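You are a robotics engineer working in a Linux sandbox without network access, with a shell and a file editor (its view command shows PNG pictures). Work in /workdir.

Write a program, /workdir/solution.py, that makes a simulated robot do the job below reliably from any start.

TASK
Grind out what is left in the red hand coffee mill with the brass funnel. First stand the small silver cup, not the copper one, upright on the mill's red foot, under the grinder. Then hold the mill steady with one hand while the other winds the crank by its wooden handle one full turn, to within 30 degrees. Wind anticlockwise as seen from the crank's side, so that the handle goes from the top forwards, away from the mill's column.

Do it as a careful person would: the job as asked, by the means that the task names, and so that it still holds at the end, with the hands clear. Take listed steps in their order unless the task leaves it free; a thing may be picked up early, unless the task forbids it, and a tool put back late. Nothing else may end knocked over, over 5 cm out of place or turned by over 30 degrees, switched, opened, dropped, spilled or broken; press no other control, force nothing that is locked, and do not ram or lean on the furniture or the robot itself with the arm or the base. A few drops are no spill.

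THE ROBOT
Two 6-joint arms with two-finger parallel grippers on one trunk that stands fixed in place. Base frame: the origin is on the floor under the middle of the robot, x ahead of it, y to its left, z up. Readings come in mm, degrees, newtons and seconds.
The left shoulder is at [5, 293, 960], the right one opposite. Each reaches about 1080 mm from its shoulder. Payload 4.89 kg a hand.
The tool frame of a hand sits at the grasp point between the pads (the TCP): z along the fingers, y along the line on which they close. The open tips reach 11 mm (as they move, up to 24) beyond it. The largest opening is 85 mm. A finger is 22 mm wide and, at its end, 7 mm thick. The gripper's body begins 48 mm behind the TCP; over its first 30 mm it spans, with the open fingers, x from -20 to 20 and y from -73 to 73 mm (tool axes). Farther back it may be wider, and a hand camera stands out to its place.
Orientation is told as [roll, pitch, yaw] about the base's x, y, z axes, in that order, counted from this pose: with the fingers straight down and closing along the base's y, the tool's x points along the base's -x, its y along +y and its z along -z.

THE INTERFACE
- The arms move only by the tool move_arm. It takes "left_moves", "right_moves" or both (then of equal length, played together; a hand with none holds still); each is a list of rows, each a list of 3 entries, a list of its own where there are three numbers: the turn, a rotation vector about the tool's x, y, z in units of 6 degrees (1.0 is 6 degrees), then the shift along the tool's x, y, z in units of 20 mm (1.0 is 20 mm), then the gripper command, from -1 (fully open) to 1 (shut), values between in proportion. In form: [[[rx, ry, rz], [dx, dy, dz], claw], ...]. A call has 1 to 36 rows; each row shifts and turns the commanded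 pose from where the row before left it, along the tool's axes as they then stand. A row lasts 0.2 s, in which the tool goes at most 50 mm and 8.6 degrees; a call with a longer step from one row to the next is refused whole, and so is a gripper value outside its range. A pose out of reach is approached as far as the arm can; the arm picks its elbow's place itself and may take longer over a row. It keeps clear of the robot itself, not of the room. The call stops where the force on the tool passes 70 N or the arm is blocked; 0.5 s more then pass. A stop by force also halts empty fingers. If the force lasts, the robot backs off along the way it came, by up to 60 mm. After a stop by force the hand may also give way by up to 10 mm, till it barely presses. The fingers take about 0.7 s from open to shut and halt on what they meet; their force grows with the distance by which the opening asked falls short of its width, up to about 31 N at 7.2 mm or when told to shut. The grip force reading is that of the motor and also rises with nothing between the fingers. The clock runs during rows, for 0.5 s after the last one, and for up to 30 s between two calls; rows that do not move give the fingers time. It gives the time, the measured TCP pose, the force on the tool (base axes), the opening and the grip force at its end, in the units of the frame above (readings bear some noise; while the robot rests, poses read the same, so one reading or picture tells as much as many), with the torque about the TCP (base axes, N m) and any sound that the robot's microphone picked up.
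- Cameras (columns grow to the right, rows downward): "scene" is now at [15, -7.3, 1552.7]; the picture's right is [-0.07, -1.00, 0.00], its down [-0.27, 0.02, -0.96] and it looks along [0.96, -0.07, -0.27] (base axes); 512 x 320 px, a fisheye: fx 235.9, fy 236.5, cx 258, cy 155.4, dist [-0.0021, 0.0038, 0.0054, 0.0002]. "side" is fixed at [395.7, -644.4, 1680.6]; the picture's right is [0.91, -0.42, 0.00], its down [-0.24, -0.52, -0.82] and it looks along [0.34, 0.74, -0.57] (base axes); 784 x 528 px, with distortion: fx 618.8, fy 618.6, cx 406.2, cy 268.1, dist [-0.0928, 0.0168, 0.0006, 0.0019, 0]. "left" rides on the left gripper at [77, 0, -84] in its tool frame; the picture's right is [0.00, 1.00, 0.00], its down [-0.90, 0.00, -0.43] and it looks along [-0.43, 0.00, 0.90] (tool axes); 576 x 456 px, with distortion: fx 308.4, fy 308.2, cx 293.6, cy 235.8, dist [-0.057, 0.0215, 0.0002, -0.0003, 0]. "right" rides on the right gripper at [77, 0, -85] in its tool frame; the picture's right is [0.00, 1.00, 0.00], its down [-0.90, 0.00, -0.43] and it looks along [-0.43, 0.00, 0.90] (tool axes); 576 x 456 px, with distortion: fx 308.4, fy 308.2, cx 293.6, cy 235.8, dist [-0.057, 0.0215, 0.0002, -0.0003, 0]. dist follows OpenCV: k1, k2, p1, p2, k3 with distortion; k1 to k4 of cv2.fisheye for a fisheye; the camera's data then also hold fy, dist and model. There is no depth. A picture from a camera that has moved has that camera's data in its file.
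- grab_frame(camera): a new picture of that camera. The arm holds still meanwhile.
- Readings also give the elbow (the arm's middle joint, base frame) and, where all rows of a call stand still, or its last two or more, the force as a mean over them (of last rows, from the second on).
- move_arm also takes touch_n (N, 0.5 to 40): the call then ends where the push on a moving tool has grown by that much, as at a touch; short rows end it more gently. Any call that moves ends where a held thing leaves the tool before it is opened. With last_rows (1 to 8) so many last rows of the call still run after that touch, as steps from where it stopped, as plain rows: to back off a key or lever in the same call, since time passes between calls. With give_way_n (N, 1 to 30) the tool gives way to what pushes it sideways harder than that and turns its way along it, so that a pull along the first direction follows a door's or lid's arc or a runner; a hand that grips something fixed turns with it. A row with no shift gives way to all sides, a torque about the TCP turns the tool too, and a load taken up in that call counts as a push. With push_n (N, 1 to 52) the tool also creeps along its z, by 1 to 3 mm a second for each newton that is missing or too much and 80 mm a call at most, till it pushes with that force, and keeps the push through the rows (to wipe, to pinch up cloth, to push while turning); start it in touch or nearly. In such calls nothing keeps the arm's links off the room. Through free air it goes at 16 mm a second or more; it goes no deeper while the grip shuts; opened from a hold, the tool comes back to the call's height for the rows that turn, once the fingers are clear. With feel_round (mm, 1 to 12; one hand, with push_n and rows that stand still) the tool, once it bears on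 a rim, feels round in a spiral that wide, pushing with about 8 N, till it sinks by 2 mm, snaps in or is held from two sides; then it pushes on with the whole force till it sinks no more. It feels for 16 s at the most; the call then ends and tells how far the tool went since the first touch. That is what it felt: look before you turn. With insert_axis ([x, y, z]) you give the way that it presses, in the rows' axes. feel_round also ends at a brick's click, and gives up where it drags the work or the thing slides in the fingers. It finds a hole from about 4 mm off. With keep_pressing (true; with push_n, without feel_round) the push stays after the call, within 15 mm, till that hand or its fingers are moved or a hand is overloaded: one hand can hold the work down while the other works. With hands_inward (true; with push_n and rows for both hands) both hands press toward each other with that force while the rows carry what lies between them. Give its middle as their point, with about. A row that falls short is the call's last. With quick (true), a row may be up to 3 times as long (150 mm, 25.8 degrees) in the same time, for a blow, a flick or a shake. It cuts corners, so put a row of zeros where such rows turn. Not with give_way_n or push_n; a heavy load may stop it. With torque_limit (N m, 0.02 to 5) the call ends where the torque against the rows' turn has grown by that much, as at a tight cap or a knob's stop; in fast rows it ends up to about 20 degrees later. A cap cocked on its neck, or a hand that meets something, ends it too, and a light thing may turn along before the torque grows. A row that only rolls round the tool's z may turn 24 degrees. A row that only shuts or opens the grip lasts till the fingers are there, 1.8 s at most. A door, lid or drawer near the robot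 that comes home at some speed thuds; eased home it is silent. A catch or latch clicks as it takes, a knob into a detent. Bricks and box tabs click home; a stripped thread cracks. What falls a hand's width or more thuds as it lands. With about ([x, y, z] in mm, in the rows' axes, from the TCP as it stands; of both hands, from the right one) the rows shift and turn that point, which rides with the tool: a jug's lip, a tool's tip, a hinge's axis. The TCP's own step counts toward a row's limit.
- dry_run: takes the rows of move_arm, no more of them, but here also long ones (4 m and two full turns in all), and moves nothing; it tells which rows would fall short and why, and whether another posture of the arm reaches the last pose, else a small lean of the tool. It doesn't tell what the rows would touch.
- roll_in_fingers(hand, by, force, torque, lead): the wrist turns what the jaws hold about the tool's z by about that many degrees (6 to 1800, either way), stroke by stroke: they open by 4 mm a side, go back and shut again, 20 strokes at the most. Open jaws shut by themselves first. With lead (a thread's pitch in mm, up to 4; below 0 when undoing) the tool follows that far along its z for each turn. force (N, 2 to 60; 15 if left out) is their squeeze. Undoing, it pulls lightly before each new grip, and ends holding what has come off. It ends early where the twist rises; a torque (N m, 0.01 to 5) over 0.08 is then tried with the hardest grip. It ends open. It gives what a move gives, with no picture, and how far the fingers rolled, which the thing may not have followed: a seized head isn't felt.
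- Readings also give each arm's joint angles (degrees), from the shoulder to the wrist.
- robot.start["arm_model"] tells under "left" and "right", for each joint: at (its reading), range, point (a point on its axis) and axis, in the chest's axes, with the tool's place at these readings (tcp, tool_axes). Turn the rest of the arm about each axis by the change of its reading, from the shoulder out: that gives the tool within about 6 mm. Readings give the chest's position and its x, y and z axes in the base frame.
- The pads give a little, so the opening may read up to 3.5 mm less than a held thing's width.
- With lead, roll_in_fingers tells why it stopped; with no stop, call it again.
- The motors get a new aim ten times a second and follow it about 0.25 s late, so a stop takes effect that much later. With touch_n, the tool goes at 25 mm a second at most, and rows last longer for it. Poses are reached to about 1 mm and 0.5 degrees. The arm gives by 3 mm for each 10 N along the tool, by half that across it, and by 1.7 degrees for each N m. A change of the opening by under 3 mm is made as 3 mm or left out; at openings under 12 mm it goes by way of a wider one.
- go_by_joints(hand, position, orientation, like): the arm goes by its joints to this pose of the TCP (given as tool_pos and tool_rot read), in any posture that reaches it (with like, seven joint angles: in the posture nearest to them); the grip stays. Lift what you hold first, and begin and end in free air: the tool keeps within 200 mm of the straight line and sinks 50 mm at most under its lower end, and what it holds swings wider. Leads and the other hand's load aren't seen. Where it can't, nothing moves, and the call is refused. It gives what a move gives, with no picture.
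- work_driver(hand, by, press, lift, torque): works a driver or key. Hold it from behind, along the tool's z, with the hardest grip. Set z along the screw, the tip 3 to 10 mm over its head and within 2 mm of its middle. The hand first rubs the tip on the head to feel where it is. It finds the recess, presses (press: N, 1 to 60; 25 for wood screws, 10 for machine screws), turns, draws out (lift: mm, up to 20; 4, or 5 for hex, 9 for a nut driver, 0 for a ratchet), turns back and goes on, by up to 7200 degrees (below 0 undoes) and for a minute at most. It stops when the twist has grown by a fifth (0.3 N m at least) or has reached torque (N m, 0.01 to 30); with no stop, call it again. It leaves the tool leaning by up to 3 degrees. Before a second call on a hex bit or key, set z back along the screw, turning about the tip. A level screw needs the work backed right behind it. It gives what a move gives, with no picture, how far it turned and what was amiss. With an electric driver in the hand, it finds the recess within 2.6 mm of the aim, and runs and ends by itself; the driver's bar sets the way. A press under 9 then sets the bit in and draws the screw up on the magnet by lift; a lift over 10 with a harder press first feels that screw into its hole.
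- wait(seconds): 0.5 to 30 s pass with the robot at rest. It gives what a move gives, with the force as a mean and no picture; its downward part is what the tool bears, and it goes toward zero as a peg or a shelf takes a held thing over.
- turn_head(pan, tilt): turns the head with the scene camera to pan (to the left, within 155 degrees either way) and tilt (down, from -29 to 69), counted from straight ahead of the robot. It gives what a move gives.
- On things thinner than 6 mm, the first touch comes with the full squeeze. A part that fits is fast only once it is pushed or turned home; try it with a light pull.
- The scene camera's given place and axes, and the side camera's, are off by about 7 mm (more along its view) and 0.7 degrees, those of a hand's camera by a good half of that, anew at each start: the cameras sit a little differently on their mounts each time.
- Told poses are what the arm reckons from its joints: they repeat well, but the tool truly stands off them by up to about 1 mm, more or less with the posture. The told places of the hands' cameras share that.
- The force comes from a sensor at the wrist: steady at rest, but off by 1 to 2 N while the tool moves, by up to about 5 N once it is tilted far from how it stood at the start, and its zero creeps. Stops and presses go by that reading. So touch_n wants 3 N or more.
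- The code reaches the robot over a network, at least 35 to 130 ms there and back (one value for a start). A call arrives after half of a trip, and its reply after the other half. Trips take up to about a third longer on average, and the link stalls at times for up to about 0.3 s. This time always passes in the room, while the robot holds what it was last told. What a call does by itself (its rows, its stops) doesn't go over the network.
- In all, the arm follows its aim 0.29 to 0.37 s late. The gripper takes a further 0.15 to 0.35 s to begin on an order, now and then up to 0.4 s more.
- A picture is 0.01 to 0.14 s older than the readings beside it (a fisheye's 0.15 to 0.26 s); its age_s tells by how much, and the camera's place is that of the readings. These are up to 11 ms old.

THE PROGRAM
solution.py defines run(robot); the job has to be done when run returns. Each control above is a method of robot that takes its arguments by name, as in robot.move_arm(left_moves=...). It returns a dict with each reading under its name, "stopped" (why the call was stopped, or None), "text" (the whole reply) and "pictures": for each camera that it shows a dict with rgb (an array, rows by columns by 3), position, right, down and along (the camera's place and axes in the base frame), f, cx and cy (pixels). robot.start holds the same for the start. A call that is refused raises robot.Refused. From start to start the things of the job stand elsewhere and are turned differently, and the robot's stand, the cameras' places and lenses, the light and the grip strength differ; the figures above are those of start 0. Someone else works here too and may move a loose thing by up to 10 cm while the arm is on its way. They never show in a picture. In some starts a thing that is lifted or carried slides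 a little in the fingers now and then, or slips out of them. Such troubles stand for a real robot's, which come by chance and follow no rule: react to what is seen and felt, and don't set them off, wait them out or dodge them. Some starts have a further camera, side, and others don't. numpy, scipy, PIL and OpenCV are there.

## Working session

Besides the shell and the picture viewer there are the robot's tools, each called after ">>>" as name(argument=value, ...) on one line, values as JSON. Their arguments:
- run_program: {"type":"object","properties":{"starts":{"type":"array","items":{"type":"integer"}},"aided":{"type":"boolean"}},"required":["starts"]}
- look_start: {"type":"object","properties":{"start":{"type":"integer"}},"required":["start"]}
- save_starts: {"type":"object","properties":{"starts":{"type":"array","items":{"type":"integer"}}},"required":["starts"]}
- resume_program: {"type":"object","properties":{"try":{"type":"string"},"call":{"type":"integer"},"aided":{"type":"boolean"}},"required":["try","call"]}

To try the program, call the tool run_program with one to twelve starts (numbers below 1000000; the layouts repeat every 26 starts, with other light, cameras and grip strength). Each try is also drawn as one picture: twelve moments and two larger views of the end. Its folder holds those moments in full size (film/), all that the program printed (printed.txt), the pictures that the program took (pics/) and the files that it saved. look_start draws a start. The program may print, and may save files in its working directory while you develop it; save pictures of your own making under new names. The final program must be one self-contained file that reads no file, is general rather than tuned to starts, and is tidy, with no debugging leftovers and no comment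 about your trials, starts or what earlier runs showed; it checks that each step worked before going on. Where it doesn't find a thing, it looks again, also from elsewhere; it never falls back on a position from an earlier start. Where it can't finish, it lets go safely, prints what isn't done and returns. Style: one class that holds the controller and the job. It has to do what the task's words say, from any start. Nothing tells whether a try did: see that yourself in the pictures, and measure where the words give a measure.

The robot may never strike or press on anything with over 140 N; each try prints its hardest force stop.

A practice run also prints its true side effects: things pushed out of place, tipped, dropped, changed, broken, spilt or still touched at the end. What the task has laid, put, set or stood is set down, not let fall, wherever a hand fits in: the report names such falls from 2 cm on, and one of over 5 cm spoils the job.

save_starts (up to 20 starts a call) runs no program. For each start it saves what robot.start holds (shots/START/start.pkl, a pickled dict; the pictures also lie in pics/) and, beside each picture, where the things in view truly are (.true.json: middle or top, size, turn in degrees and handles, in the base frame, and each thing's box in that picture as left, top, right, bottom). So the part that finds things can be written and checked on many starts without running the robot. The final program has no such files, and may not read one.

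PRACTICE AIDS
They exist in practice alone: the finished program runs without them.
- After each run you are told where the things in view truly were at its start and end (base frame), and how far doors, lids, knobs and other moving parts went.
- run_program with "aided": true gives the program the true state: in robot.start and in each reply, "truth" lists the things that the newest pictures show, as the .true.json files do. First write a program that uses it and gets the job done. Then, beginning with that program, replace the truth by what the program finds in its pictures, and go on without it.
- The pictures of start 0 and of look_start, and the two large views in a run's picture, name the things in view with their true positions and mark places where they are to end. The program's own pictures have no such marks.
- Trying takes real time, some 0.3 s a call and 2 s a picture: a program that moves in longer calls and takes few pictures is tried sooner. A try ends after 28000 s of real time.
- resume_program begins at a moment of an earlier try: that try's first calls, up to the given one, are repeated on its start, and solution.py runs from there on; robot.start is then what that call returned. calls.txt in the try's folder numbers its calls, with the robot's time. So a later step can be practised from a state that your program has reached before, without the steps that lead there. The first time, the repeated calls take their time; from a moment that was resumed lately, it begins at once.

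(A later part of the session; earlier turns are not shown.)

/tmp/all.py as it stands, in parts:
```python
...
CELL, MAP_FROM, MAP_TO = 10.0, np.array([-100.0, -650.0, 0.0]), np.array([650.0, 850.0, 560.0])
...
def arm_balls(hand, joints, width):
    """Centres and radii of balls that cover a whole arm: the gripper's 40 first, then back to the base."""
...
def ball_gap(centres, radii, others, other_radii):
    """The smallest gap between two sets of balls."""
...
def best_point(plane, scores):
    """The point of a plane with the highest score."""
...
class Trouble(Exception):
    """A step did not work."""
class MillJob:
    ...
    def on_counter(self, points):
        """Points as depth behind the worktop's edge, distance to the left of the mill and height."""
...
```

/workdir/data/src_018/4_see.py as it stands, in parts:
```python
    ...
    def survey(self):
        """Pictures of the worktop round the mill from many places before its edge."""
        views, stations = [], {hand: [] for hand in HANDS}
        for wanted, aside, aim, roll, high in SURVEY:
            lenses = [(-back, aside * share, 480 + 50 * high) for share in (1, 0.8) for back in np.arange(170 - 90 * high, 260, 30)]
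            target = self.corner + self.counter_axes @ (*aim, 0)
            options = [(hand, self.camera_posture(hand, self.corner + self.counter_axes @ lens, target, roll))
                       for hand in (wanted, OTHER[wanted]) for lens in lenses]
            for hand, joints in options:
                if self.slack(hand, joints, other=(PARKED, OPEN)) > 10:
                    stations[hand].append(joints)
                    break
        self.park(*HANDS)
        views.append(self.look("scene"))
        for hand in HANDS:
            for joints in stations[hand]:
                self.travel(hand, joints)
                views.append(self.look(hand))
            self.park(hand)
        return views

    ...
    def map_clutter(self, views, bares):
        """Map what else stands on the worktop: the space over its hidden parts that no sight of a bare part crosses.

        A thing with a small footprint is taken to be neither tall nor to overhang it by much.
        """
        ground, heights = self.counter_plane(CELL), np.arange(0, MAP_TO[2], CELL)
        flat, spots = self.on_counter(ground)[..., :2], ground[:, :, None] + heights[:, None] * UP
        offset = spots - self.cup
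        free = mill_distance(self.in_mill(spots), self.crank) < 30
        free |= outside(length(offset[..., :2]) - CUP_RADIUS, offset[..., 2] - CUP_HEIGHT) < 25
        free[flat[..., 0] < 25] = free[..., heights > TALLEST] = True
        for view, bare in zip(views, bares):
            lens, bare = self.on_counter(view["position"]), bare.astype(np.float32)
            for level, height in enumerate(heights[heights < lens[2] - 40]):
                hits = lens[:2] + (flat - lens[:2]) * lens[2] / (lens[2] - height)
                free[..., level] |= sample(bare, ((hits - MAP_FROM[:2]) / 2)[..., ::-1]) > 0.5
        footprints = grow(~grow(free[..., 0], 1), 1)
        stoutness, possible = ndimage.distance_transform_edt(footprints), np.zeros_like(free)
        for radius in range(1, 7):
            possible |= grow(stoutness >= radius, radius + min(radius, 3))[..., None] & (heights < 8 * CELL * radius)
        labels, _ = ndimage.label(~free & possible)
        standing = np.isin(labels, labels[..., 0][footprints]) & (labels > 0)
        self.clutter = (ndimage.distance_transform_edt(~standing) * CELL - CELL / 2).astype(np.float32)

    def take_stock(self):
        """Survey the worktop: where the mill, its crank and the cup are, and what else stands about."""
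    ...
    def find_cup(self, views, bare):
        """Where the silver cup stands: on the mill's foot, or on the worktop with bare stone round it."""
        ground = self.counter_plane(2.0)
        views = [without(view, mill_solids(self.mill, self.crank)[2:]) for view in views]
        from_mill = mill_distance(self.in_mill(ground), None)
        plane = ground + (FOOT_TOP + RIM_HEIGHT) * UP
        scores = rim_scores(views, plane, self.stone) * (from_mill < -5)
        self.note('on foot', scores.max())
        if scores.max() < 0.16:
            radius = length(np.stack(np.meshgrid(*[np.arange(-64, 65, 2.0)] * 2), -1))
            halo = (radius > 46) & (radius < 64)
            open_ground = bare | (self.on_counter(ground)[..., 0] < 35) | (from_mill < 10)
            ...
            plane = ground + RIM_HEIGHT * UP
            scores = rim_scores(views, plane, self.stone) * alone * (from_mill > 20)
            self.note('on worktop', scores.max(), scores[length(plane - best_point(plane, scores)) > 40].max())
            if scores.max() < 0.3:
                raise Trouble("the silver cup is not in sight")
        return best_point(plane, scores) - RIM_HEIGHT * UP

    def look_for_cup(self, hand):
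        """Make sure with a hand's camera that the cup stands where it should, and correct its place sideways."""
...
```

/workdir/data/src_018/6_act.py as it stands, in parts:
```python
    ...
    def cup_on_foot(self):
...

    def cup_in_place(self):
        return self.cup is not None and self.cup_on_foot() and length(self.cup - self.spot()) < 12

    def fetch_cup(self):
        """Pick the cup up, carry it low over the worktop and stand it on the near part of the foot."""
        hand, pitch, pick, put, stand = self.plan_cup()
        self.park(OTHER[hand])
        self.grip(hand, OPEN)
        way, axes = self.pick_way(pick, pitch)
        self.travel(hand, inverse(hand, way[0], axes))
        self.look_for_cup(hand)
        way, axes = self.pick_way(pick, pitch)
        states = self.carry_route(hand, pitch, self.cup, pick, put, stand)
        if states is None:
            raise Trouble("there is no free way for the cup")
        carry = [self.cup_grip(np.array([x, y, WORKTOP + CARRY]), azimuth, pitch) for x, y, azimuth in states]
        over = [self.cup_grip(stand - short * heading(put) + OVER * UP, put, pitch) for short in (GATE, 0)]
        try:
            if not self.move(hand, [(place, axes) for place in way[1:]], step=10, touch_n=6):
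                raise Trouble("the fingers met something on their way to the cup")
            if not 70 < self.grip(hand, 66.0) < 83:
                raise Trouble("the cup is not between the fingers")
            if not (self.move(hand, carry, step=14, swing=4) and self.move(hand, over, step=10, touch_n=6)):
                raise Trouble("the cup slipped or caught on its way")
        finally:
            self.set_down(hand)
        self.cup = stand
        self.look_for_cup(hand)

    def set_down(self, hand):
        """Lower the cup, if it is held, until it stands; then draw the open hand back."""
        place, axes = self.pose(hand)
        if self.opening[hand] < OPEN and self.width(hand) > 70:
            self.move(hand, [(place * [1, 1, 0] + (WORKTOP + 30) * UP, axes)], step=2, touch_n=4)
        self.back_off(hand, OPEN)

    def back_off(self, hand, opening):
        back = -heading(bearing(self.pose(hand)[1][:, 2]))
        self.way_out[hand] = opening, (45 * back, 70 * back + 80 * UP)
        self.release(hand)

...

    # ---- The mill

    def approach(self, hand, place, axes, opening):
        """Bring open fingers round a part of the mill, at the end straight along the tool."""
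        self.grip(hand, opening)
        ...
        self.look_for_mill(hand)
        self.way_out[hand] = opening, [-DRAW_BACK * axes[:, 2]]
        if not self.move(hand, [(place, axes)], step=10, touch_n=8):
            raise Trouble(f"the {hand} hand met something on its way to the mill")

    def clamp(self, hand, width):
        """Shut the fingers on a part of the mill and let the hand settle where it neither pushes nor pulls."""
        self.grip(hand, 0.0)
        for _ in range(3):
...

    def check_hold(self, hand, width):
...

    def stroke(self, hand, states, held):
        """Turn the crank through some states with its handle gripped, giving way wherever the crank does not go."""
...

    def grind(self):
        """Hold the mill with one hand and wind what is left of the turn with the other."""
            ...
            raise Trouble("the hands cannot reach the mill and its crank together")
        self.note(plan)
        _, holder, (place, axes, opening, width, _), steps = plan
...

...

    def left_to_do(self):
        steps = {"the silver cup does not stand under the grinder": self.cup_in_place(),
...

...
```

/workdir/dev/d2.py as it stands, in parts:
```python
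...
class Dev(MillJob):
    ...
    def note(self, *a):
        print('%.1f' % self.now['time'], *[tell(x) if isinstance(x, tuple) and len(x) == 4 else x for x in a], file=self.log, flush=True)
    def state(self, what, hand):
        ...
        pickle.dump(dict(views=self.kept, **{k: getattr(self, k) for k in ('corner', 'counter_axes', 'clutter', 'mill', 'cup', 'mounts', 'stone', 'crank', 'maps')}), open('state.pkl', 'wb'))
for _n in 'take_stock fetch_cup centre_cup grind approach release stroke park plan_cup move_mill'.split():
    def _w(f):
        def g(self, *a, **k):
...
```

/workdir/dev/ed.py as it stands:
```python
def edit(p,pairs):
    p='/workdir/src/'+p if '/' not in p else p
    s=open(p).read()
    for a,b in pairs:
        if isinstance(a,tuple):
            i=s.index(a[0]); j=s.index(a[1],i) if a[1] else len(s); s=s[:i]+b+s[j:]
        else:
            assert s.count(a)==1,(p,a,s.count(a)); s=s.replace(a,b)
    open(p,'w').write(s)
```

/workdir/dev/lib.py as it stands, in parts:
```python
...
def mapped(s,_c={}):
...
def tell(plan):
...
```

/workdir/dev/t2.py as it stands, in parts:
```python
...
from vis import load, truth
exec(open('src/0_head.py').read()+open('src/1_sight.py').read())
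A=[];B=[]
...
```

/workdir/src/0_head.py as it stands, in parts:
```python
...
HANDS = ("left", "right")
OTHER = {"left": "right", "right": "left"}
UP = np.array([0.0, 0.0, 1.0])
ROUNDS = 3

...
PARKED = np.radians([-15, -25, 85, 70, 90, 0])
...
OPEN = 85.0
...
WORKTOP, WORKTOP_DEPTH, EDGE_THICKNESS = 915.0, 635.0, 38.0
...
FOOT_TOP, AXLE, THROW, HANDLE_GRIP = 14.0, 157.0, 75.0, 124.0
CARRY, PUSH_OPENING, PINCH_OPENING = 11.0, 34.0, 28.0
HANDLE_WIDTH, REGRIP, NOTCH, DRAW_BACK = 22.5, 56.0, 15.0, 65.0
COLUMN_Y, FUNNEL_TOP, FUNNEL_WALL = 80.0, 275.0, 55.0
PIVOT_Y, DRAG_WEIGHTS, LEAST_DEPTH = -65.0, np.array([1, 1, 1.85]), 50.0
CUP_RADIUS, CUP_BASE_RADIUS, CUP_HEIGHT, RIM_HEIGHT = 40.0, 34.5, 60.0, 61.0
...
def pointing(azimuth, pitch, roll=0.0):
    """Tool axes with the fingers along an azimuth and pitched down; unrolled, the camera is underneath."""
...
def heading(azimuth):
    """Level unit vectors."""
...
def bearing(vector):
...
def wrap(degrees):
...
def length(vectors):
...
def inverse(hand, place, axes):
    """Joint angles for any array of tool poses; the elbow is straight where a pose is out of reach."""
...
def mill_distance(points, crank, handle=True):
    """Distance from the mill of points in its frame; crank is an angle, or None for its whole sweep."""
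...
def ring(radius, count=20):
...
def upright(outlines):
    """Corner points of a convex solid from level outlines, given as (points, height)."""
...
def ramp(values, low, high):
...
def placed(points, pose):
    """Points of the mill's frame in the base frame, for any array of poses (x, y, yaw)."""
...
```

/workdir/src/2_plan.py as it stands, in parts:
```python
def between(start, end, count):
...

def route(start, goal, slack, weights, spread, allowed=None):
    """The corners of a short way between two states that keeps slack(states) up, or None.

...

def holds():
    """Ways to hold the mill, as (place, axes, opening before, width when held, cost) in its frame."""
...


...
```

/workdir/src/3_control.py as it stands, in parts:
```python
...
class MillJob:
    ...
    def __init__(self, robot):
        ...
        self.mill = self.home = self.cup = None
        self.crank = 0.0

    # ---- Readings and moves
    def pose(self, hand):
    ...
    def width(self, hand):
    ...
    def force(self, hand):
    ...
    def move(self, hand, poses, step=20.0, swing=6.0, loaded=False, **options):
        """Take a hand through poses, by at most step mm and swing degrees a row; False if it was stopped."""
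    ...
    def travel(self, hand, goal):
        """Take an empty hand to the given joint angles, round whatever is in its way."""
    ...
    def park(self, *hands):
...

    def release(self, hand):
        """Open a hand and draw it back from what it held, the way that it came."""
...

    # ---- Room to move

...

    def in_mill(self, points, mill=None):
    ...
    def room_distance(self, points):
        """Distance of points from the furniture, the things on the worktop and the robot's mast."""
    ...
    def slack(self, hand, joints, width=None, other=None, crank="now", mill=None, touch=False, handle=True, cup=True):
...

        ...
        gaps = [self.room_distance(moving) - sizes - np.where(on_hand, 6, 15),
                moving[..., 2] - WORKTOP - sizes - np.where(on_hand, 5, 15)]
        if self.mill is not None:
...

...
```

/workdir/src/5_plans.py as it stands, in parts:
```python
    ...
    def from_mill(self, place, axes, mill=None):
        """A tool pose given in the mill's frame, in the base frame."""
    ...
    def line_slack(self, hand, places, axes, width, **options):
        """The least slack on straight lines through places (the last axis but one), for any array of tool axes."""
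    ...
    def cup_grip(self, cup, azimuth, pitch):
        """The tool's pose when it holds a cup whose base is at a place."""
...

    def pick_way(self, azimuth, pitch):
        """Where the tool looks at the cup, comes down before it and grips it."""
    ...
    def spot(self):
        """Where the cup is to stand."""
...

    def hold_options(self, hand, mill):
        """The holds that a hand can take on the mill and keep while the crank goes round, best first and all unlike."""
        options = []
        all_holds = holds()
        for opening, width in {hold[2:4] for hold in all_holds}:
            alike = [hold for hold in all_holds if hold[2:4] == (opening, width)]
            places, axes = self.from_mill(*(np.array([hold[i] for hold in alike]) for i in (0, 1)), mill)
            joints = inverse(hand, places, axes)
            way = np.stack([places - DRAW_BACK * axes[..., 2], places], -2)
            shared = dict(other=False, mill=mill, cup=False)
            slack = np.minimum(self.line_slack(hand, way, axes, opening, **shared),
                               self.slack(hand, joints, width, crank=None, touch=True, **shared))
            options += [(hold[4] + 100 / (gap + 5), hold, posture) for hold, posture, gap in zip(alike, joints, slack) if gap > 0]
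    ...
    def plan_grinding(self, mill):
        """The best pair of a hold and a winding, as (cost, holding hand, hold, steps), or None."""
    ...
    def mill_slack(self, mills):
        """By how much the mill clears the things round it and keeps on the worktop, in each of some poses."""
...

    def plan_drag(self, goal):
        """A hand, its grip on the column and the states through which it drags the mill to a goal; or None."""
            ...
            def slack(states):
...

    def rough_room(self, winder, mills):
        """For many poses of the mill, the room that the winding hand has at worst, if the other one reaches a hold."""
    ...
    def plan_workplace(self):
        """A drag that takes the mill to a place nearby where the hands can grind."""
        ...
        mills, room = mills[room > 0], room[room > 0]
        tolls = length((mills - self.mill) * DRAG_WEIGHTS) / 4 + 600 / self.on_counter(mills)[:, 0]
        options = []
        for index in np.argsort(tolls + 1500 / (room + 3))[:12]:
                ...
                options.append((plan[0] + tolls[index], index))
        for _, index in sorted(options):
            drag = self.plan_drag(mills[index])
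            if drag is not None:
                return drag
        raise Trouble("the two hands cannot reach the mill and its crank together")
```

```bash
cd /workdir && python - <<'E'
exec(open('dev/ed.py').read())
edit('2_plan.py',[
(("def route(","def holds():"),'''def shortest_way(nodes, costs, slack, weights, wanted):
    """The cheapest chain of nodes from the first to the second that keeps slack(states) as wanted, or None.

    Near an end that has less slack itself, less is enough.
    """
    ends, checked = np.minimum(slack(nodes[:2]), wanted), set()
    for _ in range(300):
        reach, before = csgraph.dijkstra(costs, indices=1, return_predecessors=True)
        if np.isinf(reach[0]):
            break
        way = [0]
        while way[-1] != 1:
            way.append(before[way[-1]])
        for a, b in zip(way, way[1:]):
            if (a, b) in checked:
                continue
            states = between(nodes[a], nodes[b], int(costs[a, b] / 12))
            from_ends = length((states[:, None] - nodes[:2]) * weights)
            if (slack(states) < np.minimum(wanted, (ends - 2 + 0.1 * from_ends).min(1))).any():
                costs[a, b] = costs[b, a] = np.inf
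                break
            checked.add((a, b))
        else:
            return nodes[way]
    return None


def route(start, goal, slack, weights, spread):
    """The corners of a short way between two states, with as much slack as can be had; or None.

    The weights turn a state's change into mm; the way round is sought within about spread mm.
    """
    random = np.random.default_rng(0)
    for wanted, count in ((25, 150), (8, 250), (0, 400)):
        scatter = random.normal(size=(count, len(start))) * random.uniform(0.1, 1, (count, 1)) * spread / weights
        nodes = between(start, goal, count) + scatter
        nodes = np.vstack([start, goal, nodes[slack(nodes) > wanted]])
        way = shortest_way(nodes, length((nodes[:, None] - nodes) * weights) + 60, slack, weights, wanted)
        if way is not None:
            return way
    return None


def lengthwise(poses, distance):
    """Poses (x, y, yaw) of the mill, shifted along its y."""
    return poses + distance * heading(poses[..., 2] + 90)


def drag_route(ends, pivot, slack):
    """The mill's poses on a way along which it follows a hand as a cart does: it runs and pivots, but hardly skids."""
    ends = lengthwise(ends, pivot)
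    xs, ys, yaws = (np.arange(low - spare, high + spare + 1, step)
                    for low, high, spare, step in zip(ends.min(0), ends.max(0), (105, 105, 45), (35, 35, 15)))
    spots, yaws = [*ends[:, :2], *itertools.product(xs, ys)], [*yaws, *ends[:, 2]]
    nodes = np.array([(*spot, yaw) for spot in spots for yaw in yaws])
    nodes = np.vstack([ends, nodes[slack(lengthwise(nodes, -pivot)) > 0]])
    steps = nodes[:, None] - nodes
    spans, skids = length(steps * DRAG_WEIGHTS), abs((steps * heading(nodes[:, 2])).sum(-1))
    skids = np.maximum(skids, skids.T)
    costs = np.where(skids < 0.3 * spans, spans + skids + 60, np.inf)
    way = shortest_way(nodes, costs, lambda states: slack(lengthwise(states, -pivot)), DRAG_WEIGHTS, 0)
    if way is None:
        return None
    return [lengthwise(between(start, end, 9)[1:], -pivot) for start, end in zip(way, way[1:])]


def drag_grips():
    """Grips so low that the mill slides without tipping: (place, axes, opening before, width, y of its pivot)."""
    found = []
    for pitch, roll in itertools.product((12.0, 22.0), (0, 180)):
        found += [((0, COLUMN_Y + 3, 95), pointing(-90, pitch + 12, roll), OPEN, 60, -65),
                  ((17, COLUMN_Y, 100), pointing(180, pitch, roll), 54, 36, -65),
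                  ((-17, COLUMN_Y, 100), pointing(0, pitch, roll), 54, 36, -65),
                  ((0, -24, 142), pointing(90, pitch, roll), OPEN, 70, 140)]
    return [(np.array(place, float), *rest) for place, *rest in found]


'''),
])
edit('0_head.py',[("PIVOT_Y, DRAG_WEIGHTS, LEAST_DEPTH = -65.0, np","DRAG_WEIGHTS, LEAST_DEPTH = np")])
edit('5_plans.py',[
(("    def plan_drag(","    def rough_room"),'''    def drag_slack(self, hand, grip, mills):
        joints = inverse(hand, *self.from_mill(*grip[:2], mills))
        arm = self.slack(hand, joints, grip[3], other=(PARKED, OPEN), mill=mills[:, None], touch=True, cup=False)
        return np.minimum(arm, self.mill_slack(mills))

    def plan_drag(self, goal):
        """A hand, its grip and the legs of a way on which it drags the mill to a goal; or None."""
        ends = np.array([self.mill, [*goal[:2], self.mill[2] + wrap(goal[2] - self.mill[2])]])
        plans = []
        for hand, grip in itertools.product(HANDS, drag_grips()):
            place, axes, opening, _, pivot = grip
            way = np.array([place - DRAW_BACK * axes[:, 2], place])
            if all(self.line_slack(hand, *self.from_mill(way, axes, end), opening, other=(PARKED, OPEN), mill=end, cup=False) > 0
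                   for end in ends):
                legs = drag_route(ends, pivot, lambda mills: self.drag_slack(hand, grip, mills))
                if legs is not None:
                    plans.append((length(np.diff([self.mill, *np.vstack(legs)], axis=0) * DRAG_WEIGHTS).sum(), hand, grip, legs))
        return min(plans, key=lambda plan: plan[0], default=None)

'''),
(("        for _, index in sorted(options):","        raise Trouble(\"the two hands"),'''        for _, index in sorted(options):
            drag = self.plan_drag(mills[index])
            if drag is not None:
                return drag
'''),
])
E
cat > dev/t20.py <<'E'
exec(open('/workdir/dev/lib.py').read())
def show_drag(J,d):
    if d is None: print('NO DRAG'); return
    c,hand,grip,legs=d; z=grip[1][:,2]
    print('\n  ->',round(c),hand,grip[0],f"az{bearing(z):.0f} p{np.degrees(np.arcsin(-z[2])):.0f}",[ (*J.on_counter(m)[:2].round().astype(int).tolist(),round(wrap(m[2]-bearing(J.counter_axes[:,0])))) for m in [J.mill]+[l[-1] for l in legs]])
for s in map(int,sys.argv[1:]):
  J=mapped(s); J.cup=J.spot(); t=time.time(); print('==',s)
  try:
    d=J.plan_workplace(); show_drag(J,d); print('%.0fs'%(time.time()-t))
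    home=J.mill; J.mill=d[3][-1][-1]; J.cup=J.spot(); print(tell(J.plan_grinding(J.mill))); show_drag(J,J.plan_drag(home))
  except Trouble as e: print(e,'%.0fs'%(time.time()-t))
E
python dev/t20.py 0 15 4 5
```

```text
== 0
[100.  25.] -45.0 30.0 86 | [100.  -0.] -45.0 29.0 90 | [70. 25.] -30.0 29.0 96 | [100.  50.] -45.0 30.0 82 | [70. 50.] -30.0 30.0 93 | [100.  75.] -30.0 29.0 93 | [140.  75.] -45.0 30.0 82 | [70.  0.] -45.0 30.0 88 | [70. 75.] -15.0 29.0 110 | [100. -25.] -60.0 31.0 83 | [100.  -0.] -60.0 31.0 83 | [100. 100.] -15.0 29.0 110 | 
  -> 242 right [  0. -24. 142.] az90 p22 [(120, 0, -91), (61, -50, -76), (100, 50, -136)]
22s
82 left hold [ 47. -29. 274.] az60 p78 w6 | * 0-120(ψ-135 β15) 120-240(ψ-180 β30) 240-360(ψ135 β15) *

  -> 242 right [  0. -24. 142.] az90 p22 [(100, 50, -136), (61, -50, -76), (120, 0, -91)]
== 15
[140. -50.] -45.0 31.0 145 | [100. -25.] -30.0 30.0 127 | [100. -50.] -30.0 30.0 113 | [190.  -0.] -60.0 31.0 None | [190. -25.] -60.0 31.0 244 | [100. -25.] -45.0 31.0 160 | [100.   0.] -45.0 30.0 190 | [140.  -0.] -60.0 31.0 None | [140. -25.] -60.0 31.0 236 | [140.  25.] -60.0 31.0 None | [100. -50.] -45.0 31.0 142 | [ 70. -25.] -15.0 30.0 86 | 
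  -> 448 left [  0. -24. 142.] az90 p22 [(165, -1, -117), (71, -19, -102), (167, 56, -177), (70, -25, -132)]
9s
86 left hold [-14. -53. 274.] az0 p90 w6 | * 0-120(ψ-135 β15) 120-240(ψ-180 β30) 240-360(ψ135 β15) *

  -> 448 left [  0. -24. 142.] az90 p22 [(70, -25, -132), (167, 56, -177), (71, -19, -102), (165, -1, -117)]
== 4
[ 50. 250.] 0.0 7.0 118 | [ 50. 275.] 0.0 8.0 117 | [ 50. 225.] 0.0 7.0 121 | [ 50. 300.] 0.0 8.0 114 | [ 50. 275.] 15.0 8.0 122 | [ 50. 200.] 0.0 7.0 125 | [ 50. 300.] 15.0 8.0 119 | [ 50. 250.] 15.0 7.0 130 | [ 50. 325.] 0.0 8.0 113 | [ 50. 325.] 15.0 8.0 117 | [ 50. 175.] 0.0 5.0 134 | [ 50. 225.] 15.0 5.0 144 | 
  -> 552 right [ 17.  80. 100.] az180 p22 [(271, 18, 171), (297, 63, -159), (139, 295, -144), (50, 263, 156), (50, 225, 171)]
9s
121 right hold [  0.  83. 168.] az-90 p25 w60 | * 0-120(ψ-105 β15) 120-195(ψ-165 β30) 195-285(ψ135 β30) 285-360(ψ135 β0) *

  -> 552 right [ 17.  80. 100.] az180 p22 [(50, 225, 171), (50, 263, 156), (139, 295, -144), (297, 63, -159), (271, 18, 171)]
== 5
[ 50. 350.] 45.0 2.0 164 | [ 50. 325.] 45.0 2.0 195 | 
  -> 640 right [ 17.  80. 100.] az180 p22 [(199, 6, 116), (228, -5, 176), (261, 50, -154), (114, 348, -154), (50, 350, 161)]
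4s
164 right hold [  0.  83. 168.] az-90 p25 w60 | * 0-75(ψ-60 β15) 75-165(ψ-135 β30) 165-255(ψ165 β30) 255-300(ψ120 β30) 300-360(ψ75 β15) *

  -> 640 right [ 17.  80. 100.] az180 p22 [(50, 350, 161), (114, 348, -154), (261, 50, -154), (228, -5, 176), (199, 6, 116)]
```

```bash
cd /workdir && python - <<'E'
exec(open('dev/ed.py').read())
edit('5_plans.py',[
(("    def pick_way(","    def hold_options("),'''    def cup_way(self, cup, azimuth, pitch):
        """Where the tool looks at a cup, is low before it and grips it."""
        place, axes = self.cup_grip(cup, azimuth, pitch)
        ahead = heading(azimuth)
        return np.stack([place - 65 * ahead + 70 * UP, place - 45 * ahead, place], -2), axes

    def push_way(self, cup, azimuth, pitch):
        """Where the fingertips start and end to push the cup from a place on the foot to under the spout."""
        reach = 31.5 + 22 * np.cos(np.radians(pitch)) + 9 * np.sin(np.radians(pitch))
        behind, height = reach * heading(azimuth), (25 + 22 * np.sin(np.radians(pitch))) * UP
        ends = np.broadcast_arrays(cup - behind - 22 * heading(azimuth), self.spot() - behind)
        return np.stack(ends, -2) + height, pointing(azimuth, pitch)

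    def pinch_way(self, azimuth, pitch, side):
        """Where the tool starts, pinches the cup's wall at one side, lets it go under the spout and ends."""
        axes = pointing(azimuth, pitch)
        wall = side * (CUP_RADIUS - 1.5) * heading(azimuth + 90) + (CUP_HEIGHT + 1) * UP - 9 * axes[..., 2]
        clear = wall - 40 * axes[..., 2]
        return np.stack([self.cup + clear, self.cup + wall, self.spot() + wall, self.spot() + clear], -2), axes

    def spot(self):
        """Where the cup is to stand."""
        return placed(FOOT_TOP * UP, self.mill)

    def carried(self, states):
        """Where the cup's base is at states (x, y, azimuth) of its way: just over the worktop or the mill's foot."""
        ground = states * [1, 1, 0] + WORKTOP * UP
        near_foot = 1 - ramp(mill_distance(self.in_mill(ground), 0.0), 50, 80)
        return ground + (CARRY + FOOT_TOP * near_foot[:, None]) * UP

    def carry_slack(self, hand, states, pitch):
        """The slack of the arm and of the cup in it, which is never to be off the worktop."""
        cups = self.carried(states)
        joints = inverse(hand, *self.cup_grip(cups, states[:, 2], pitch))
        wall = cups[:, None] + upright([(ring(CUP_RADIUS, 10), 25), (ring(CUP_RADIUS, 10), CUP_HEIGHT)])
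        gaps = np.minimum(self.room_distance(wall), mill_distance(self.in_mill(wall), self.crank)).min(1) - 6
        inside = self.on_counter(cups)[:, 0] - 20
        return np.minimum.reduce([self.slack(hand, joints, 77, other=(PARKED, OPEN), cup=False), gaps, inside])

    def cup_plans(self):
        """Ways to bring the cup onto the foot, best first: hand, pitch, the two azimuths and where it is set down."""
        azimuths, shared, plans = np.arange(-180.0, 180, 10), dict(other=(PARKED, OPEN), cup=False), []
        for hand, pitch in itertools.product(HANDS, (36.0, 45.0, 55.0, 65.0)):
            picks = self.line_slack(hand, *self.cup_way(self.cup, azimuths, pitch), OPEN, **shared)
            for short in (36.0, 46.0, 56.0):
                stands = self.spot() - short * heading(azimuths)
                sets = np.minimum.reduce([
                    self.line_slack(hand, *self.cup_way(stands, azimuths, pitch), OPEN, **shared),
                    self.line_slack(hand, *self.push_way(stands, azimuths, pitch), PUSH_OPENING, **shared),
                    self.carry_slack(hand, np.column_stack([stands[:, :2], azimuths]), pitch)])
                for i, j in itertools.product(np.flatnonzero(picks > 0), np.flatnonzero(sets > 0)):
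                    cost = (200 / (picks[i] + 6) + 200 / (sets[j] + 6) + abs(wrap(azimuths[i] - azimuths[j])) / 20
                            + abs(pitch - 45) / 5 + short / 5)
                    plans.append((cost, hand, pitch, azimuths[i], azimuths[j], stands[j]))
        return [plan[1:] for plan in sorted(plans, key=lambda plan: plan[0])]

    def carry_route(self, hand, pitch, pick, put, stand):
        start, goal = np.array([*self.cup[:2], pick]), np.array([*stand[:2], pick + wrap(put - pick)])
        way = route(start, goal, lambda states: self.carry_slack(hand, states, pitch), np.array([1, 1, 3.0]), 110)
        if way is None:
            return None
        return np.vstack([between(a, b, int(length(b - a) / 5) + 2)[:-1] for a, b in zip(way, way[1:])] + [goal])

    def plan_cup(self):
        plans = self.cup_plans()
        for plan in plans[:3] + plans[3::max(1, len(plans) // 12)]:
            if self.carry_route(*plan) is not None:
                return plan
        raise Trouble("no hand can bring the cup to the mill")

    def plan_centring(self):
        """A hand, its opening and its way to bring the cup from a place on the foot to under the spout; or None."""
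        azimuth, azimuths, options = bearing(self.spot() - self.cup), np.arange(-180.0, 180, 10), []
        shared = dict(other=(PARKED, OPEN), cup=False)
        for hand in HANDS:
            for pitch in (30.0, 36.0, 45.0, 55.0, 65.0):
                way, axes = self.push_way(self.cup, azimuth, pitch)
                slack = self.line_slack(hand, way, axes, PUSH_OPENING, **shared)
                merit = min(slack, 8) + 20 - abs(pitch - 45) / 5 - length(self.pose(hand)[0] - way[0]) / 200
                options += [(merit, hand, PUSH_OPENING, way, axes)] * bool(slack > -1)
            for pitch, side in itertools.product((20.0, 24.0, 28.0, 34.0), (1, -1)):
                ways, axes = self.pinch_way(azimuths, pitch, side)
                slacks = self.line_slack(hand, ways, axes, PINCH_OPENING, **shared)
                best = slacks.argmax()
                options += [(slacks[best], hand, PINCH_OPENING, ways[best], axes[best])] * bool(slacks[best] > -3)
        return max(options, key=lambda option: option[0])[1:] if options else None

'''),
("        tolls = length((mills - self.mill) * DRAG_WEIGHTS) / 4 + 600 / self.on_counter(mills)[:, 0]\n",
 "        shifts = mills - self.mill\n        tolls = (length(shifts * DRAG_WEIGHTS) + abs(shifts @ heading(self.mill[2]))) / 5 + 1500 / (room + 3)\n"),
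(("        options = []\n        for index in np.argsort(tolls","        raise Trouble(\"the two hands"),'''        options = []
        for goal in mills[np.argsort(tolls)[:14]]:
            grinding = self.plan_grinding(goal)
            drag = grinding and self.plan_drag(goal)
            self.note(self.on_counter(goal)[:2].round(), wrap(goal[2] - self.mill[2]).round(), grinding and round(grinding[0]), drag and round(drag[0]))
            if drag:
                options.append((grinding[0] + drag[0] / 4 + 600 / self.on_counter(goal)[0], drag))
        if options:
            return min(options, key=lambda option: option[0])[1]
'''),
])
edit('3_control.py',[
(("    def release(","    # ---- Room"),'''    def reach(self, hand, places, axes, touch):
        """Feel the way through some places with open fingers, and note it for going back."""
        self.way_out[hand] = self.opening[hand], []
        for place in places:
            start = self.pose(hand)[0]
            arrived = self.move(hand, [(place, axes)], step=10, touch_n=touch)
            self.way_out[hand][1].insert(0, start - self.pose(hand)[0])
            if not arrived:
                raise Trouble(f"the {hand} hand met something on its way")

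    def release(self, hand):
        """Open a hand and draw it back from what it held, step by step as it came."""
        if self.way_out[hand] is not None:
            opening, steps = self.way_out[hand]
            self.way_out[hand] = None
            self.grip(hand, opening)
            place, axes = self.aim[hand]
            self.move(hand, [(place + offset, axes) for offset in np.cumsum(steps, 0)], step=10)

'''),
("        self.crank = 0.0\n","        self.crank, self.leeway, self.spread = 0.0, 9.0, 1.0\n"),
])
edit('4_see.py',[
("        free = mill_distance(self.in_mill(spots), self.crank) < 30\n","        mills = [self.mill] if self.home is None else [self.mill, self.home]\n        free = np.any([mill_distance(self.in_mill(spots, mill), self.crank) < 30 for mill in mills], 0)\n"),
("alone * (from_mill > 20)","alone * (from_mill > -5)"),
(("            lenses = [(-back","            options = [(hand"),'''            lenses = [(-back, aside * share, 480 + 50 * high)
                      for share in (self.spread, 1, 0.8) for back in np.arange(160 - 90 * high, 260, 30)]
            target = self.corner + self.counter_axes @ (aim[0], aim[1] * self.spread, 0)
'''),
("""                raise Trouble("the silver cup is not in sight")
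        return best_point(plane, scores) - RIM_HEIGHT * UP""","""                self.cup, self.spread = None, 2.4 - self.spread
                raise Trouble("the silver cup is not in sight")
        return best_point(plane, scores) - RIM_HEIGHT * UP"""),
])
edit('6_act.py',[
(("    def cup_in_place(","    # ---- The mill"),'''    def cup_in_place(self):
        return self.cup is not None and self.cup_on_foot() and length(self.cup - self.spot()) < self.leeway

    def fetch_cup(self):
        """Pick the cup up, carry it low over the worktop and stand it on the near part of the foot."""
        hand, pitch, pick, put, stand = self.plan_cup()
        self.park(OTHER[hand])
        self.grip(hand, OPEN)
        way, axes = self.cup_way(self.cup, pick, pitch)
        self.travel(hand, inverse(hand, way[0], axes))
        self.look_for_cup(hand)
        states = self.carry_route(hand, pitch, pick, put, stand)
        if states is None:
            raise Trouble("there is no free way for the cup")
        way, axes = self.cup_way(self.cup, pick, pitch)
        self.reach(hand, way[1:], axes, 5)
        if not 70 < self.grip(hand, 66.0) < 83:
            raise Trouble("the cup is not between the fingers")
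        try:
            if not self.move(hand, zip(*self.cup_grip(self.carried(states), states[:, 2], pitch)), touch_n=4.5):
                raise Trouble("the cup slipped or caught on its way")
        finally:
            self.set_down(hand, pitch)
        self.cup = stand
        self.look_for_cup(hand)

    def set_down(self, hand, pitch):
        """Lower the cup, if it is held, until it stands; then draw the open hand back."""
        place, axes = self.pose(hand)
        if self.width(hand) > 70:
            self.move(hand, [(place * [1, 1, 0] + (WORKTOP + 30) * UP, axes)], step=2, touch_n=4)
        way, _ = self.cup_way(place, bearing(axes[:, 2]), pitch)
        self.way_out[hand] = OPEN, np.diff(way[::-1], axis=0)
        self.release(hand)

    def centre_cup(self, hand, opening, way, axes):
        """Slide the cup along the foot until it is under the spout, pushed by two fingertips or drawn by its wall."""
        self.park(OTHER[hand])
        self.grip(hand, opening)
        self.travel(hand, inverse(hand, way[0], axes))
        self.reach(hand, way[1:2], axes, 7)
        if opening == PINCH_OPENING:
            self.grip(hand, 0.0)
            self.move(hand, [(way[2], axes)], step=3, touch_n=8)
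        self.cup = self.spot()
        self.release(hand)
        self.grip(hand, OPEN)
        for pitch in (45.0, 36.0, 55.0):
            way, look = self.cup_way(self.cup - 46 * heading(bearing(axes[:, 2])), bearing(axes[:, 2]), pitch)
            if self.slack(hand, inverse(hand, way[0], look)) > 0:
                self.travel(hand, inverse(hand, way[0], look))
                return self.look_for_cup(hand)
        raise Trouble("the cup has to be looked at from farther off")

    def place_cup(self):
        for _ in range(4):
            if self.cup_in_place():
                return
            plan = self.cup_on_foot() and self.plan_centring()
            if plan:
                self.centre_cup(*plan)
            elif self.cup_on_foot() and length(self.cup - self.spot()) < 20:
                self.leeway = 22.0
            else:
                self.fetch_cup()
        raise Trouble("the cup is not under the grinder")

'''),
(("        self.way_out[hand] = opening, [-DRAW_BACK * axes[:, 2]]\n        if not self.move","    def clamp"),'''        self.reach(hand, [place], axes, 8)

'''),
("    def stroke(",'''    def drag_mill(self, plan):
        """Slide the mill over the worktop, with the cup riding on its foot."""
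        if plan is None:
            raise Trouble("no hand can slide the mill")
        _, hand, (place, axes, opening, width, _), legs = plan
        self.park(OTHER[hand])
        self.approach(hand, *self.from_mill(place, axes), opening)
        self.clamp(hand, width)
        self.home = self.mill if self.home is None else self.home
        for mills in np.split(np.vstack(legs), 2 * len(legs)):
            moved = self.move(hand, zip(*self.from_mill(place, axes, mills)), step=5, swing=2, loaded=True)
            self.mill = mills[-1]
            self.cup = self.spot()
            self.way_out[hand] = opening, [-DRAW_BACK * self.pose(hand)[1][:, 2]]
            self.note('      want', self.mill)
            if not moved or length(self.force(hand)[:2]) > 40:
                raise Trouble("the mill caught on something")
            self.check_hold(hand, width)
        self.release(hand)

    def stroke('''),
(("    def grind(self):","        self.note(plan)"),'''    def grind(self, plan):
        """Hold the mill with one hand and wind what is left of the turn with the other."""
'''),
(("    def left_to_do(",None),'''    def wound(self):
        return abs(self.crank - 360) < 15

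    def at_home(self):
        return self.home is None or length((self.mill - self.home)[:2]) < 20 and abs(wrap(self.mill[2] - self.home[2])) < 12

    def left_to_do(self):
        steps = {"the silver cup does not stand under the grinder": self.cup_in_place(),
                 "the crank has not been wound one full turn": self.wound(),
                 "the mill is not back in its place": self.at_home()}
        return [text for text, done in steps.items() if not done]

    def next_steps(self):
        """Do as much of the job as can be done on the strength of one survey."""
        self.place_cup()
        if not self.wound():
            plan = self.plan_grinding(self.mill)
            if plan is None:
                self.drag_mill(self.plan_workplace())
            else:
                self.grind(plan)
        elif not self.at_home():
            self.drag_mill(self.plan_drag(self.home))

    def work(self):
        """Survey and do what is left, round after round, until a survey shows the job done."""
        for _ in range(ROUNDS):
            try:
                self.take_stock()
                if not self.left_to_do():
                    return
                self.next_steps()
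            except (Trouble, self.robot.Refused) as trouble:
                print(trouble)
                self.note('TROUBLE', trouble)
                for hand in HANDS:
                    self.release(hand)
        print("Not done:", "; ".join(self.left_to_do()))
'''),
])
edit('0_head.py',[("ROUNDS = 3","ROUNDS = 5")])
edit('/workdir/dev/d2.py',[("plan_cup move_mill","plan_cup drag_mill"),("isinstance(x, tuple) and len(x) == 4 else","isinstance(x, tuple) and len(x) == 4 and isinstance(x[1], str) and isinstance(x[3], list) else")])
E
cat > dev/t10.py <<'E'
exec(open('dev/lib.py').read())
for s in map(int,sys.argv[1:]) if sys.argv[1:] else range(26):
    J=mapped(s); t=time.time()
    try: p=J.plan_cup(); st=J.carry_route(*p); c=J.cup; J.cup=p[4]; q=J.plan_centring(); J.cup=c; p=f"{p[0]} p{p[1]} {p[2]}>{p[3]} short {length(p[4]-J.spot()):.0f} n{len(st)} sl{J.carry_slack(p[0],st,p[1]).min():.0f} {q and q[:2]}"
    except Trouble as e: p=f'NOCUP {len(J.cup_plans())}'
    t1=time.time(); r=''
    for a in range(0,360,45):
        J.cup=J.spot()+20*heading(J.mill[2]+a); q=J.plan_centring(); r+='-' if q is None else 'P' if q[1]==PUSH_OPENING else 'w'
    print(s,p,f'{t1-t:.1f}s',r)
E
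python dev/t10.py
```

```text
0 left p45.0 10.0>0.0 short 36 n93 sl15 ('right', 34.0) 1.5s wwwwPPPP
1 left p45.0 -70.0>-80.0 short 36 n47 sl15 ('left', 34.0) 0.9s PwwwwPPP
2 left p45.0 -40.0>-50.0 short 46 n45 sl14 ('left', 34.0) 0.9s PwwwwwPP
3 left p45.0 -60.0>-80.0 short 36 n57 sl15 ('left', 34.0) 0.9s PwwwwwPP
4 right p45.0 -80.0>-80.0 short 56 n36 sl9 ('right', 34.0) 0.9s PwwwwwwP
5 right p36.0 -40.0>-120.0 short 56 n67 sl5 ('right', 34.0) 1.0s Pwwwwwww
6 left p45.0 -70.0>-70.0 short 46 n36 sl15 ('left', 34.0) 0.8s PwwwwwPP
7 left p45.0 20.0>-50.0 short 46 n62 sl15 ('left', 34.0) 0.9s PwwwwwwP
8 left p45.0 0.0>-50.0 short 36 n78 sl15 ('right', 34.0) 1.1s PwwwwPPP
9 right p45.0 -80.0>-80.0 short 46 n46 sl14 ('right', 34.0) 0.9s PwwwwwwP
10 NOCUP 0 1.2s PwwwwwwP
11 left p45.0 -10.0>-80.0 short 36 n65 sl15 ('left', 34.0) 1.1s PwwwwwPP
12 left p45.0 30.0>-40.0 short 46 n65 sl10 ('left', 34.0) 0.9s PwwwwwPP
13 left p45.0 -30.0>-30.0 short 36 n59 sl15 ('right', 34.0) 1.0s PwwwwPPP
14 left p45.0 -10.0>-10.0 short 36 n43 sl12 ('right', 34.0) 1.2s PwwwPPPP
15 left p45.0 -30.0>-30.0 short 36 n51 sl15 ('left', 34.0) 1.0s wwwwPPPP
16 left p45.0 -40.0>-40.0 short 36 n74 sl13 ('right', 34.0) 1.2s PwwwwPPP
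17 left p45.0 -30.0>-80.0 short 36 n52 sl14 ('left', 34.0) 1.0s PwwwwwPP
18 left p45.0 -40.0>-50.0 short 36 n38 sl15 ('right', 34.0) 1.1s PwwwwPPP
19 left p45.0 -40.0>-40.0 short 46 n27 sl12 ('left', 34.0) 0.9s PwwwwwwP
20 left p45.0 -30.0>-30.0 short 36 n64 sl15 ('left', 34.0) 0.9s wwwwwPPP
21 left p45.0 -40.0>-50.0 short 36 n78 sl15 ('right', 34.0) 1.0s PwwwwPPP
22 left p45.0 60.0>-30.0 short 46 n91 sl6 ('right', 34.0) 0.9s PwwwwwPP
23 left p45.0 -10.0>-80.0 short 46 n71 sl14 ('left', 34.0) 0.9s PwwwwwwP
24 left p45.0 -50.0>-50.0 short 36 n43 sl14 ('left', 34.0) 0.9s PwwwwwPP
25 left p45.0 10.0>-90.0 short 56 n72 sl9 ('left', 34.0) 1.6s Pwwwwwww
```

```bash
cd /workdir && python - <<'E'
exec(open('/workdir/dev/lib.py').read())
J=mapped(10); az=np.arange(-180.,180,10); parked=(PARKED,OPEN)
for hand in HANDS:
  for pitch in (36,45):
    way,axes=J.cup_way(J.cup,az,pitch)
    p=J.line_slack(hand,way,axes,OPEN,other=parked,cup=False); i=p.argmax()
    j=inverse(hand,way[i],axes[i]); c,r=arm_balls(hand,j,OPEN); g=(J.room_distance(c)-r)[:,:-4]; k=np.unravel_index(g.argmin(),g.shape)
    print(hand,pitch,az[i],p[i].round(),J.slack(hand,j,OPEN,other=parked,cup=False).round(),k,g.min().round(),J.on_counter(c[k]).round(),J.on_counter(J.cup).round())
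occ=np.argwhere(J.clutter<0)*CELL+MAP_FROM; n=occ[length((occ-J.on_counter(J.cup))[:,:2])<95]; print(len(n),n[n[:,2]==0][:,:2].tolist(),n[:,2].max())
E
```

```text
left 36 -20.0 -4.0 [12.  5. -4.] (np.int64(2), np.int64(14)) 6.0 [ 67. 361.  61.] [127. 321.   0.]
left 45 -20.0 -6.0 [12.  5. -6.] (np.int64(2), np.int64(14)) 5.0 [ 71. 363.  66.] [127. 321.   0.]
right 36 -10.0 -7.0 [ 8.  2. -7.] (np.int64(2), np.int64(14)) 13.0 [ 61. 350.  61.] [127. 321.   0.]
right 45 -10.0 -8.0 [ 3.  2. -8.] (np.int64(2), np.int64(14)) 11.0 [ 64. 353.  66.] [127. 321.   0.]
234 [] 430.0
```

```bash
cd /workdir && python - <<'E'
exec(open('/workdir/dev/lib.py').read())
J=mapped(10)
for hand,az,pitch in (('left',-20.,36),('left',-30.,36),('right',-10.,45),('right',-20.,36)):
    way,axes=J.cup_way(J.cup,az,pitch); j=inverse(hand,way[2],axes); c,r=arm_balls(hand,j,OPEN)
    g=(J.room_distance(c)-r-np.where(np.arange(len(r))<40,6,15))[:-4]; z=(c[:,2]-WORKTOP-r-np.where(np.arange(len(r))<40,5,15))[:-4]
    print(hand,az,np.degrees(j).round(),'room',g.argmin(),g.min().round(),J.on_counter(c[g.argmin()]).round(),'z',z.argmin(),z.min().round(),'self',(ball_gap(c[:36],r[:36],c[47:],r[47:])-15).round(),'other',(ball_gap(c,r,*arm_balls(OTHER[hand],PARKED,OPEN))-22).round(),'mill',(mill_distance(J.in_mill(c),0.)-r).min().round(), J.slack(hand,j,OPEN,other=(PARKED,OPEN),cup=False))
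E
```

```text
left -20.0 [ 17.  70.  33. 158.  88.  -2.] room 14 -0.0 [ 67. 361.  61.] z 62 -4.0 self 118.0 other 378.0 mill 142.0 -3.95123291015625
left -30.0 [ 15.  70.  34. 157.  78.  -9.] room 15 -8.0 [ 59. 365.  73.] z 62 -4.0 self 127.0 other 386.0 mill 148.0 -7.868932723999023
right -10.0 [ 20.  74.  19. 134. 111.  22.] room 14 5.0 [ 64. 353.  66.] z 62 -8.0 self 98.0 other 365.0 mill 27.0 -8.2825927734375
right -20.0 [ 23.  81.  10. 136. 123.  28.] room 14 -0.0 [ 67. 361.  61.] z 62 -16.0 self 84.0 other 346.0 mill 63.0 -40.034964522167286
```

```bash
cd /workdir && python - <<'E'
exec(open('dev/ed.py').read())
edit('3_control.py',[("                moving[..., 2] - WORKTOP - sizes - np.where(on_hand, 5, 15)]","                (moving[..., 2] - WORKTOP - sizes - np.where(on_hand, 5, 15))[..., :-6]]")])
E
python dev/t10.py 10 5 9; python dev/t20.py 0 15 4 5; cat src/*.py dev/d2.py > solution.py && python -c "import solution"
```

```text
10 left p36.0 -10.0>-40.0 short 36 n67 sl9 ('right', 34.0) 1.1s PwwwwwPP
5 right p36.0 -40.0>-120.0 short 56 n67 sl5 ('right', 34.0) 1.2s Pwwwwwww
9 right p45.0 -80.0>-80.0 short 46 n46 sl14 ('right', 34.0) 1.0s PwwwwwwP
== 0
[100.  -0.] -45.0 90 427 | [70.  0.] -45.0 88 443 | [70. 25.] -30.0 96 291 | [100.  -0.] -60.0 83 398 | [50.  0.] -45.0 88 536 | [100.  25.] -45.0 86 332 | [70.  0.] -60.0 83 619 | [50. 25.] -30.0 94 377 | [50.  0.] -60.0 83 554 | [70. 25.] -45.0 85 431 | [100. -25.] -60.0 83 503 | [70.  0.] -30.0 106 385 | [50.  0.] -30.0 99 453 | [100.  25.] -60.0 83 397 | 
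  -> 332 left [  0. -24. 142.] az90 p12 [(120, 0, -91), (57, -3, -91), (95, 117, -151), (100, 25, -136)]
32s
86 left hold [-38. -40. 274.] az135 p78 w6 | * 0-120(ψ-135 β15) 120-240(ψ-180 β45) 240-360(ψ120 β15) *

  -> 332 left [  0. -24. 142.] az90 p12 [(100, 25, -136), (95, 117, -151), (57, -3, -91), (120, 0, -91)]
== 15
[140.  -0.] -60.0 None None | [190. -25.] -60.0 242 379 | [190.  -0.] -60.0 None None | [140.  25.] -60.0 None None | [100.   0.] -45.0 189 401 | [100.  25.] -60.0 None None | [100. -25.] -30.0 126 406 | [70. 50.] -45.0 None None | [140.  -0.] -75.0 None None | [70.  0.] -30.0 139 450 | [140. -25.] -60.0 236 473 | [190. -25.] -75.0 None None | [190.  -0.] -75.0 None None | [140. -50.] -45.0 144 388 | 
  -> 406 left [  0. -24. 142.] az90 p22 [(165, -1, -117), (50, 26, -117), (132, 96, -162), (133, -9, -162), (100, -25, -147)]
13s
126 left hold [-48.  27. 274.] az0 p90 w6 | * 0-45(ψ-135 β15) 45-105(ψ-150 β30) 105-150(ψ-165 β45) 150-210(ψ150 β45) 210-270(ψ105 β30) 270-315(ψ30 β15) 315-360(ψ-30 β15) *

  -> 406 left [  0. -24. 142.] az90 p22 [(100, -25, -147), (133, -9, -162), (132, 96, -162), (50, 26, -117), (165, -1, -117)]
== 4
[ 70. 150.] -15.0 82 497 | [ 70. 125.] -15.0 82 528 | [100. 200.] 0.0 86 480 | [100. 225.] 0.0 85 461 | [100. 175.] 0.0 90 445 | [ 70. 175.] -15.0 80 521 | [ 50. 125.] -15.0 81 534 | [100. 250.] 0.0 83 444 | [ 50. 150.] -15.0 80 496 | [ 70. 200.] -15.0 79 475 | [100. 150.] 0.0 105 476 | [ 70. 200.] 0.0 79 504 | [ 70. 100.] -15.0 83 490 | [ 50. 175.] -15.0 78 535 | 
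  -> 444 right [ 17.  80. 100.] az180 p22 [(271, 18, 171), (305, 71, -159), (133, 295, -159), (100, 250, 171)]
11s
83 right hold [  0.  83. 168.] az-90 p25 w60 | * 0-120(ψ-120 β15) 120-240(ψ-180 β30) 240-300(ψ135 β15) 300-360(ψ135 β0) *

  -> 444 right [ 17.  80. 100.] az180 p22 [(100, 250, 171), (133, 295, -159), (305, 71, -159), (271, 18, 171)]
== 5
[ 50. 275.] 30.0 89 588 | [ 50. 300.] 30.0 85 628 | [ 50. 250.] 30.0 121 578 | [ 50. 350.] 45.0 86 640 | [ 70. 350.] 45.0 90 613 | [ 70. 325.] 45.0 106 612 | [ 50. 325.] 45.0 98 600 | [ 70. 300.] 45.0 147 590 | [ 50. 300.] 45.0 121 597 | [ 50. 325.] 30.0 87 587 | [ 50. 350.] 30.0 87 604 | [ 70. 275.] 45.0 None None | [ 50. 275.] 45.0 164 559 | 
  -> 587 right [ 17.  80. 100.] az180 p22 [(199, 6, 116), (228, -5, 176), (245, 45, -169), (123, 318, -169), (50, 325, 146)]
46s
87 right hold [  0.  83. 168.] az-90 p25 w60 | * 0-60(ψ-135 β15) 60-165(ψ-150 β30) 165-255(ψ165 β30) 255-300(ψ150 β15) 300-360(ψ150 β0) *

  -> 587 right [ 17.  80. 100.] az180 p22 [(50, 325, 146), (123, 318, -169), (245, 45, -169), (228, -5, 176), (199, 6, 116)]
```

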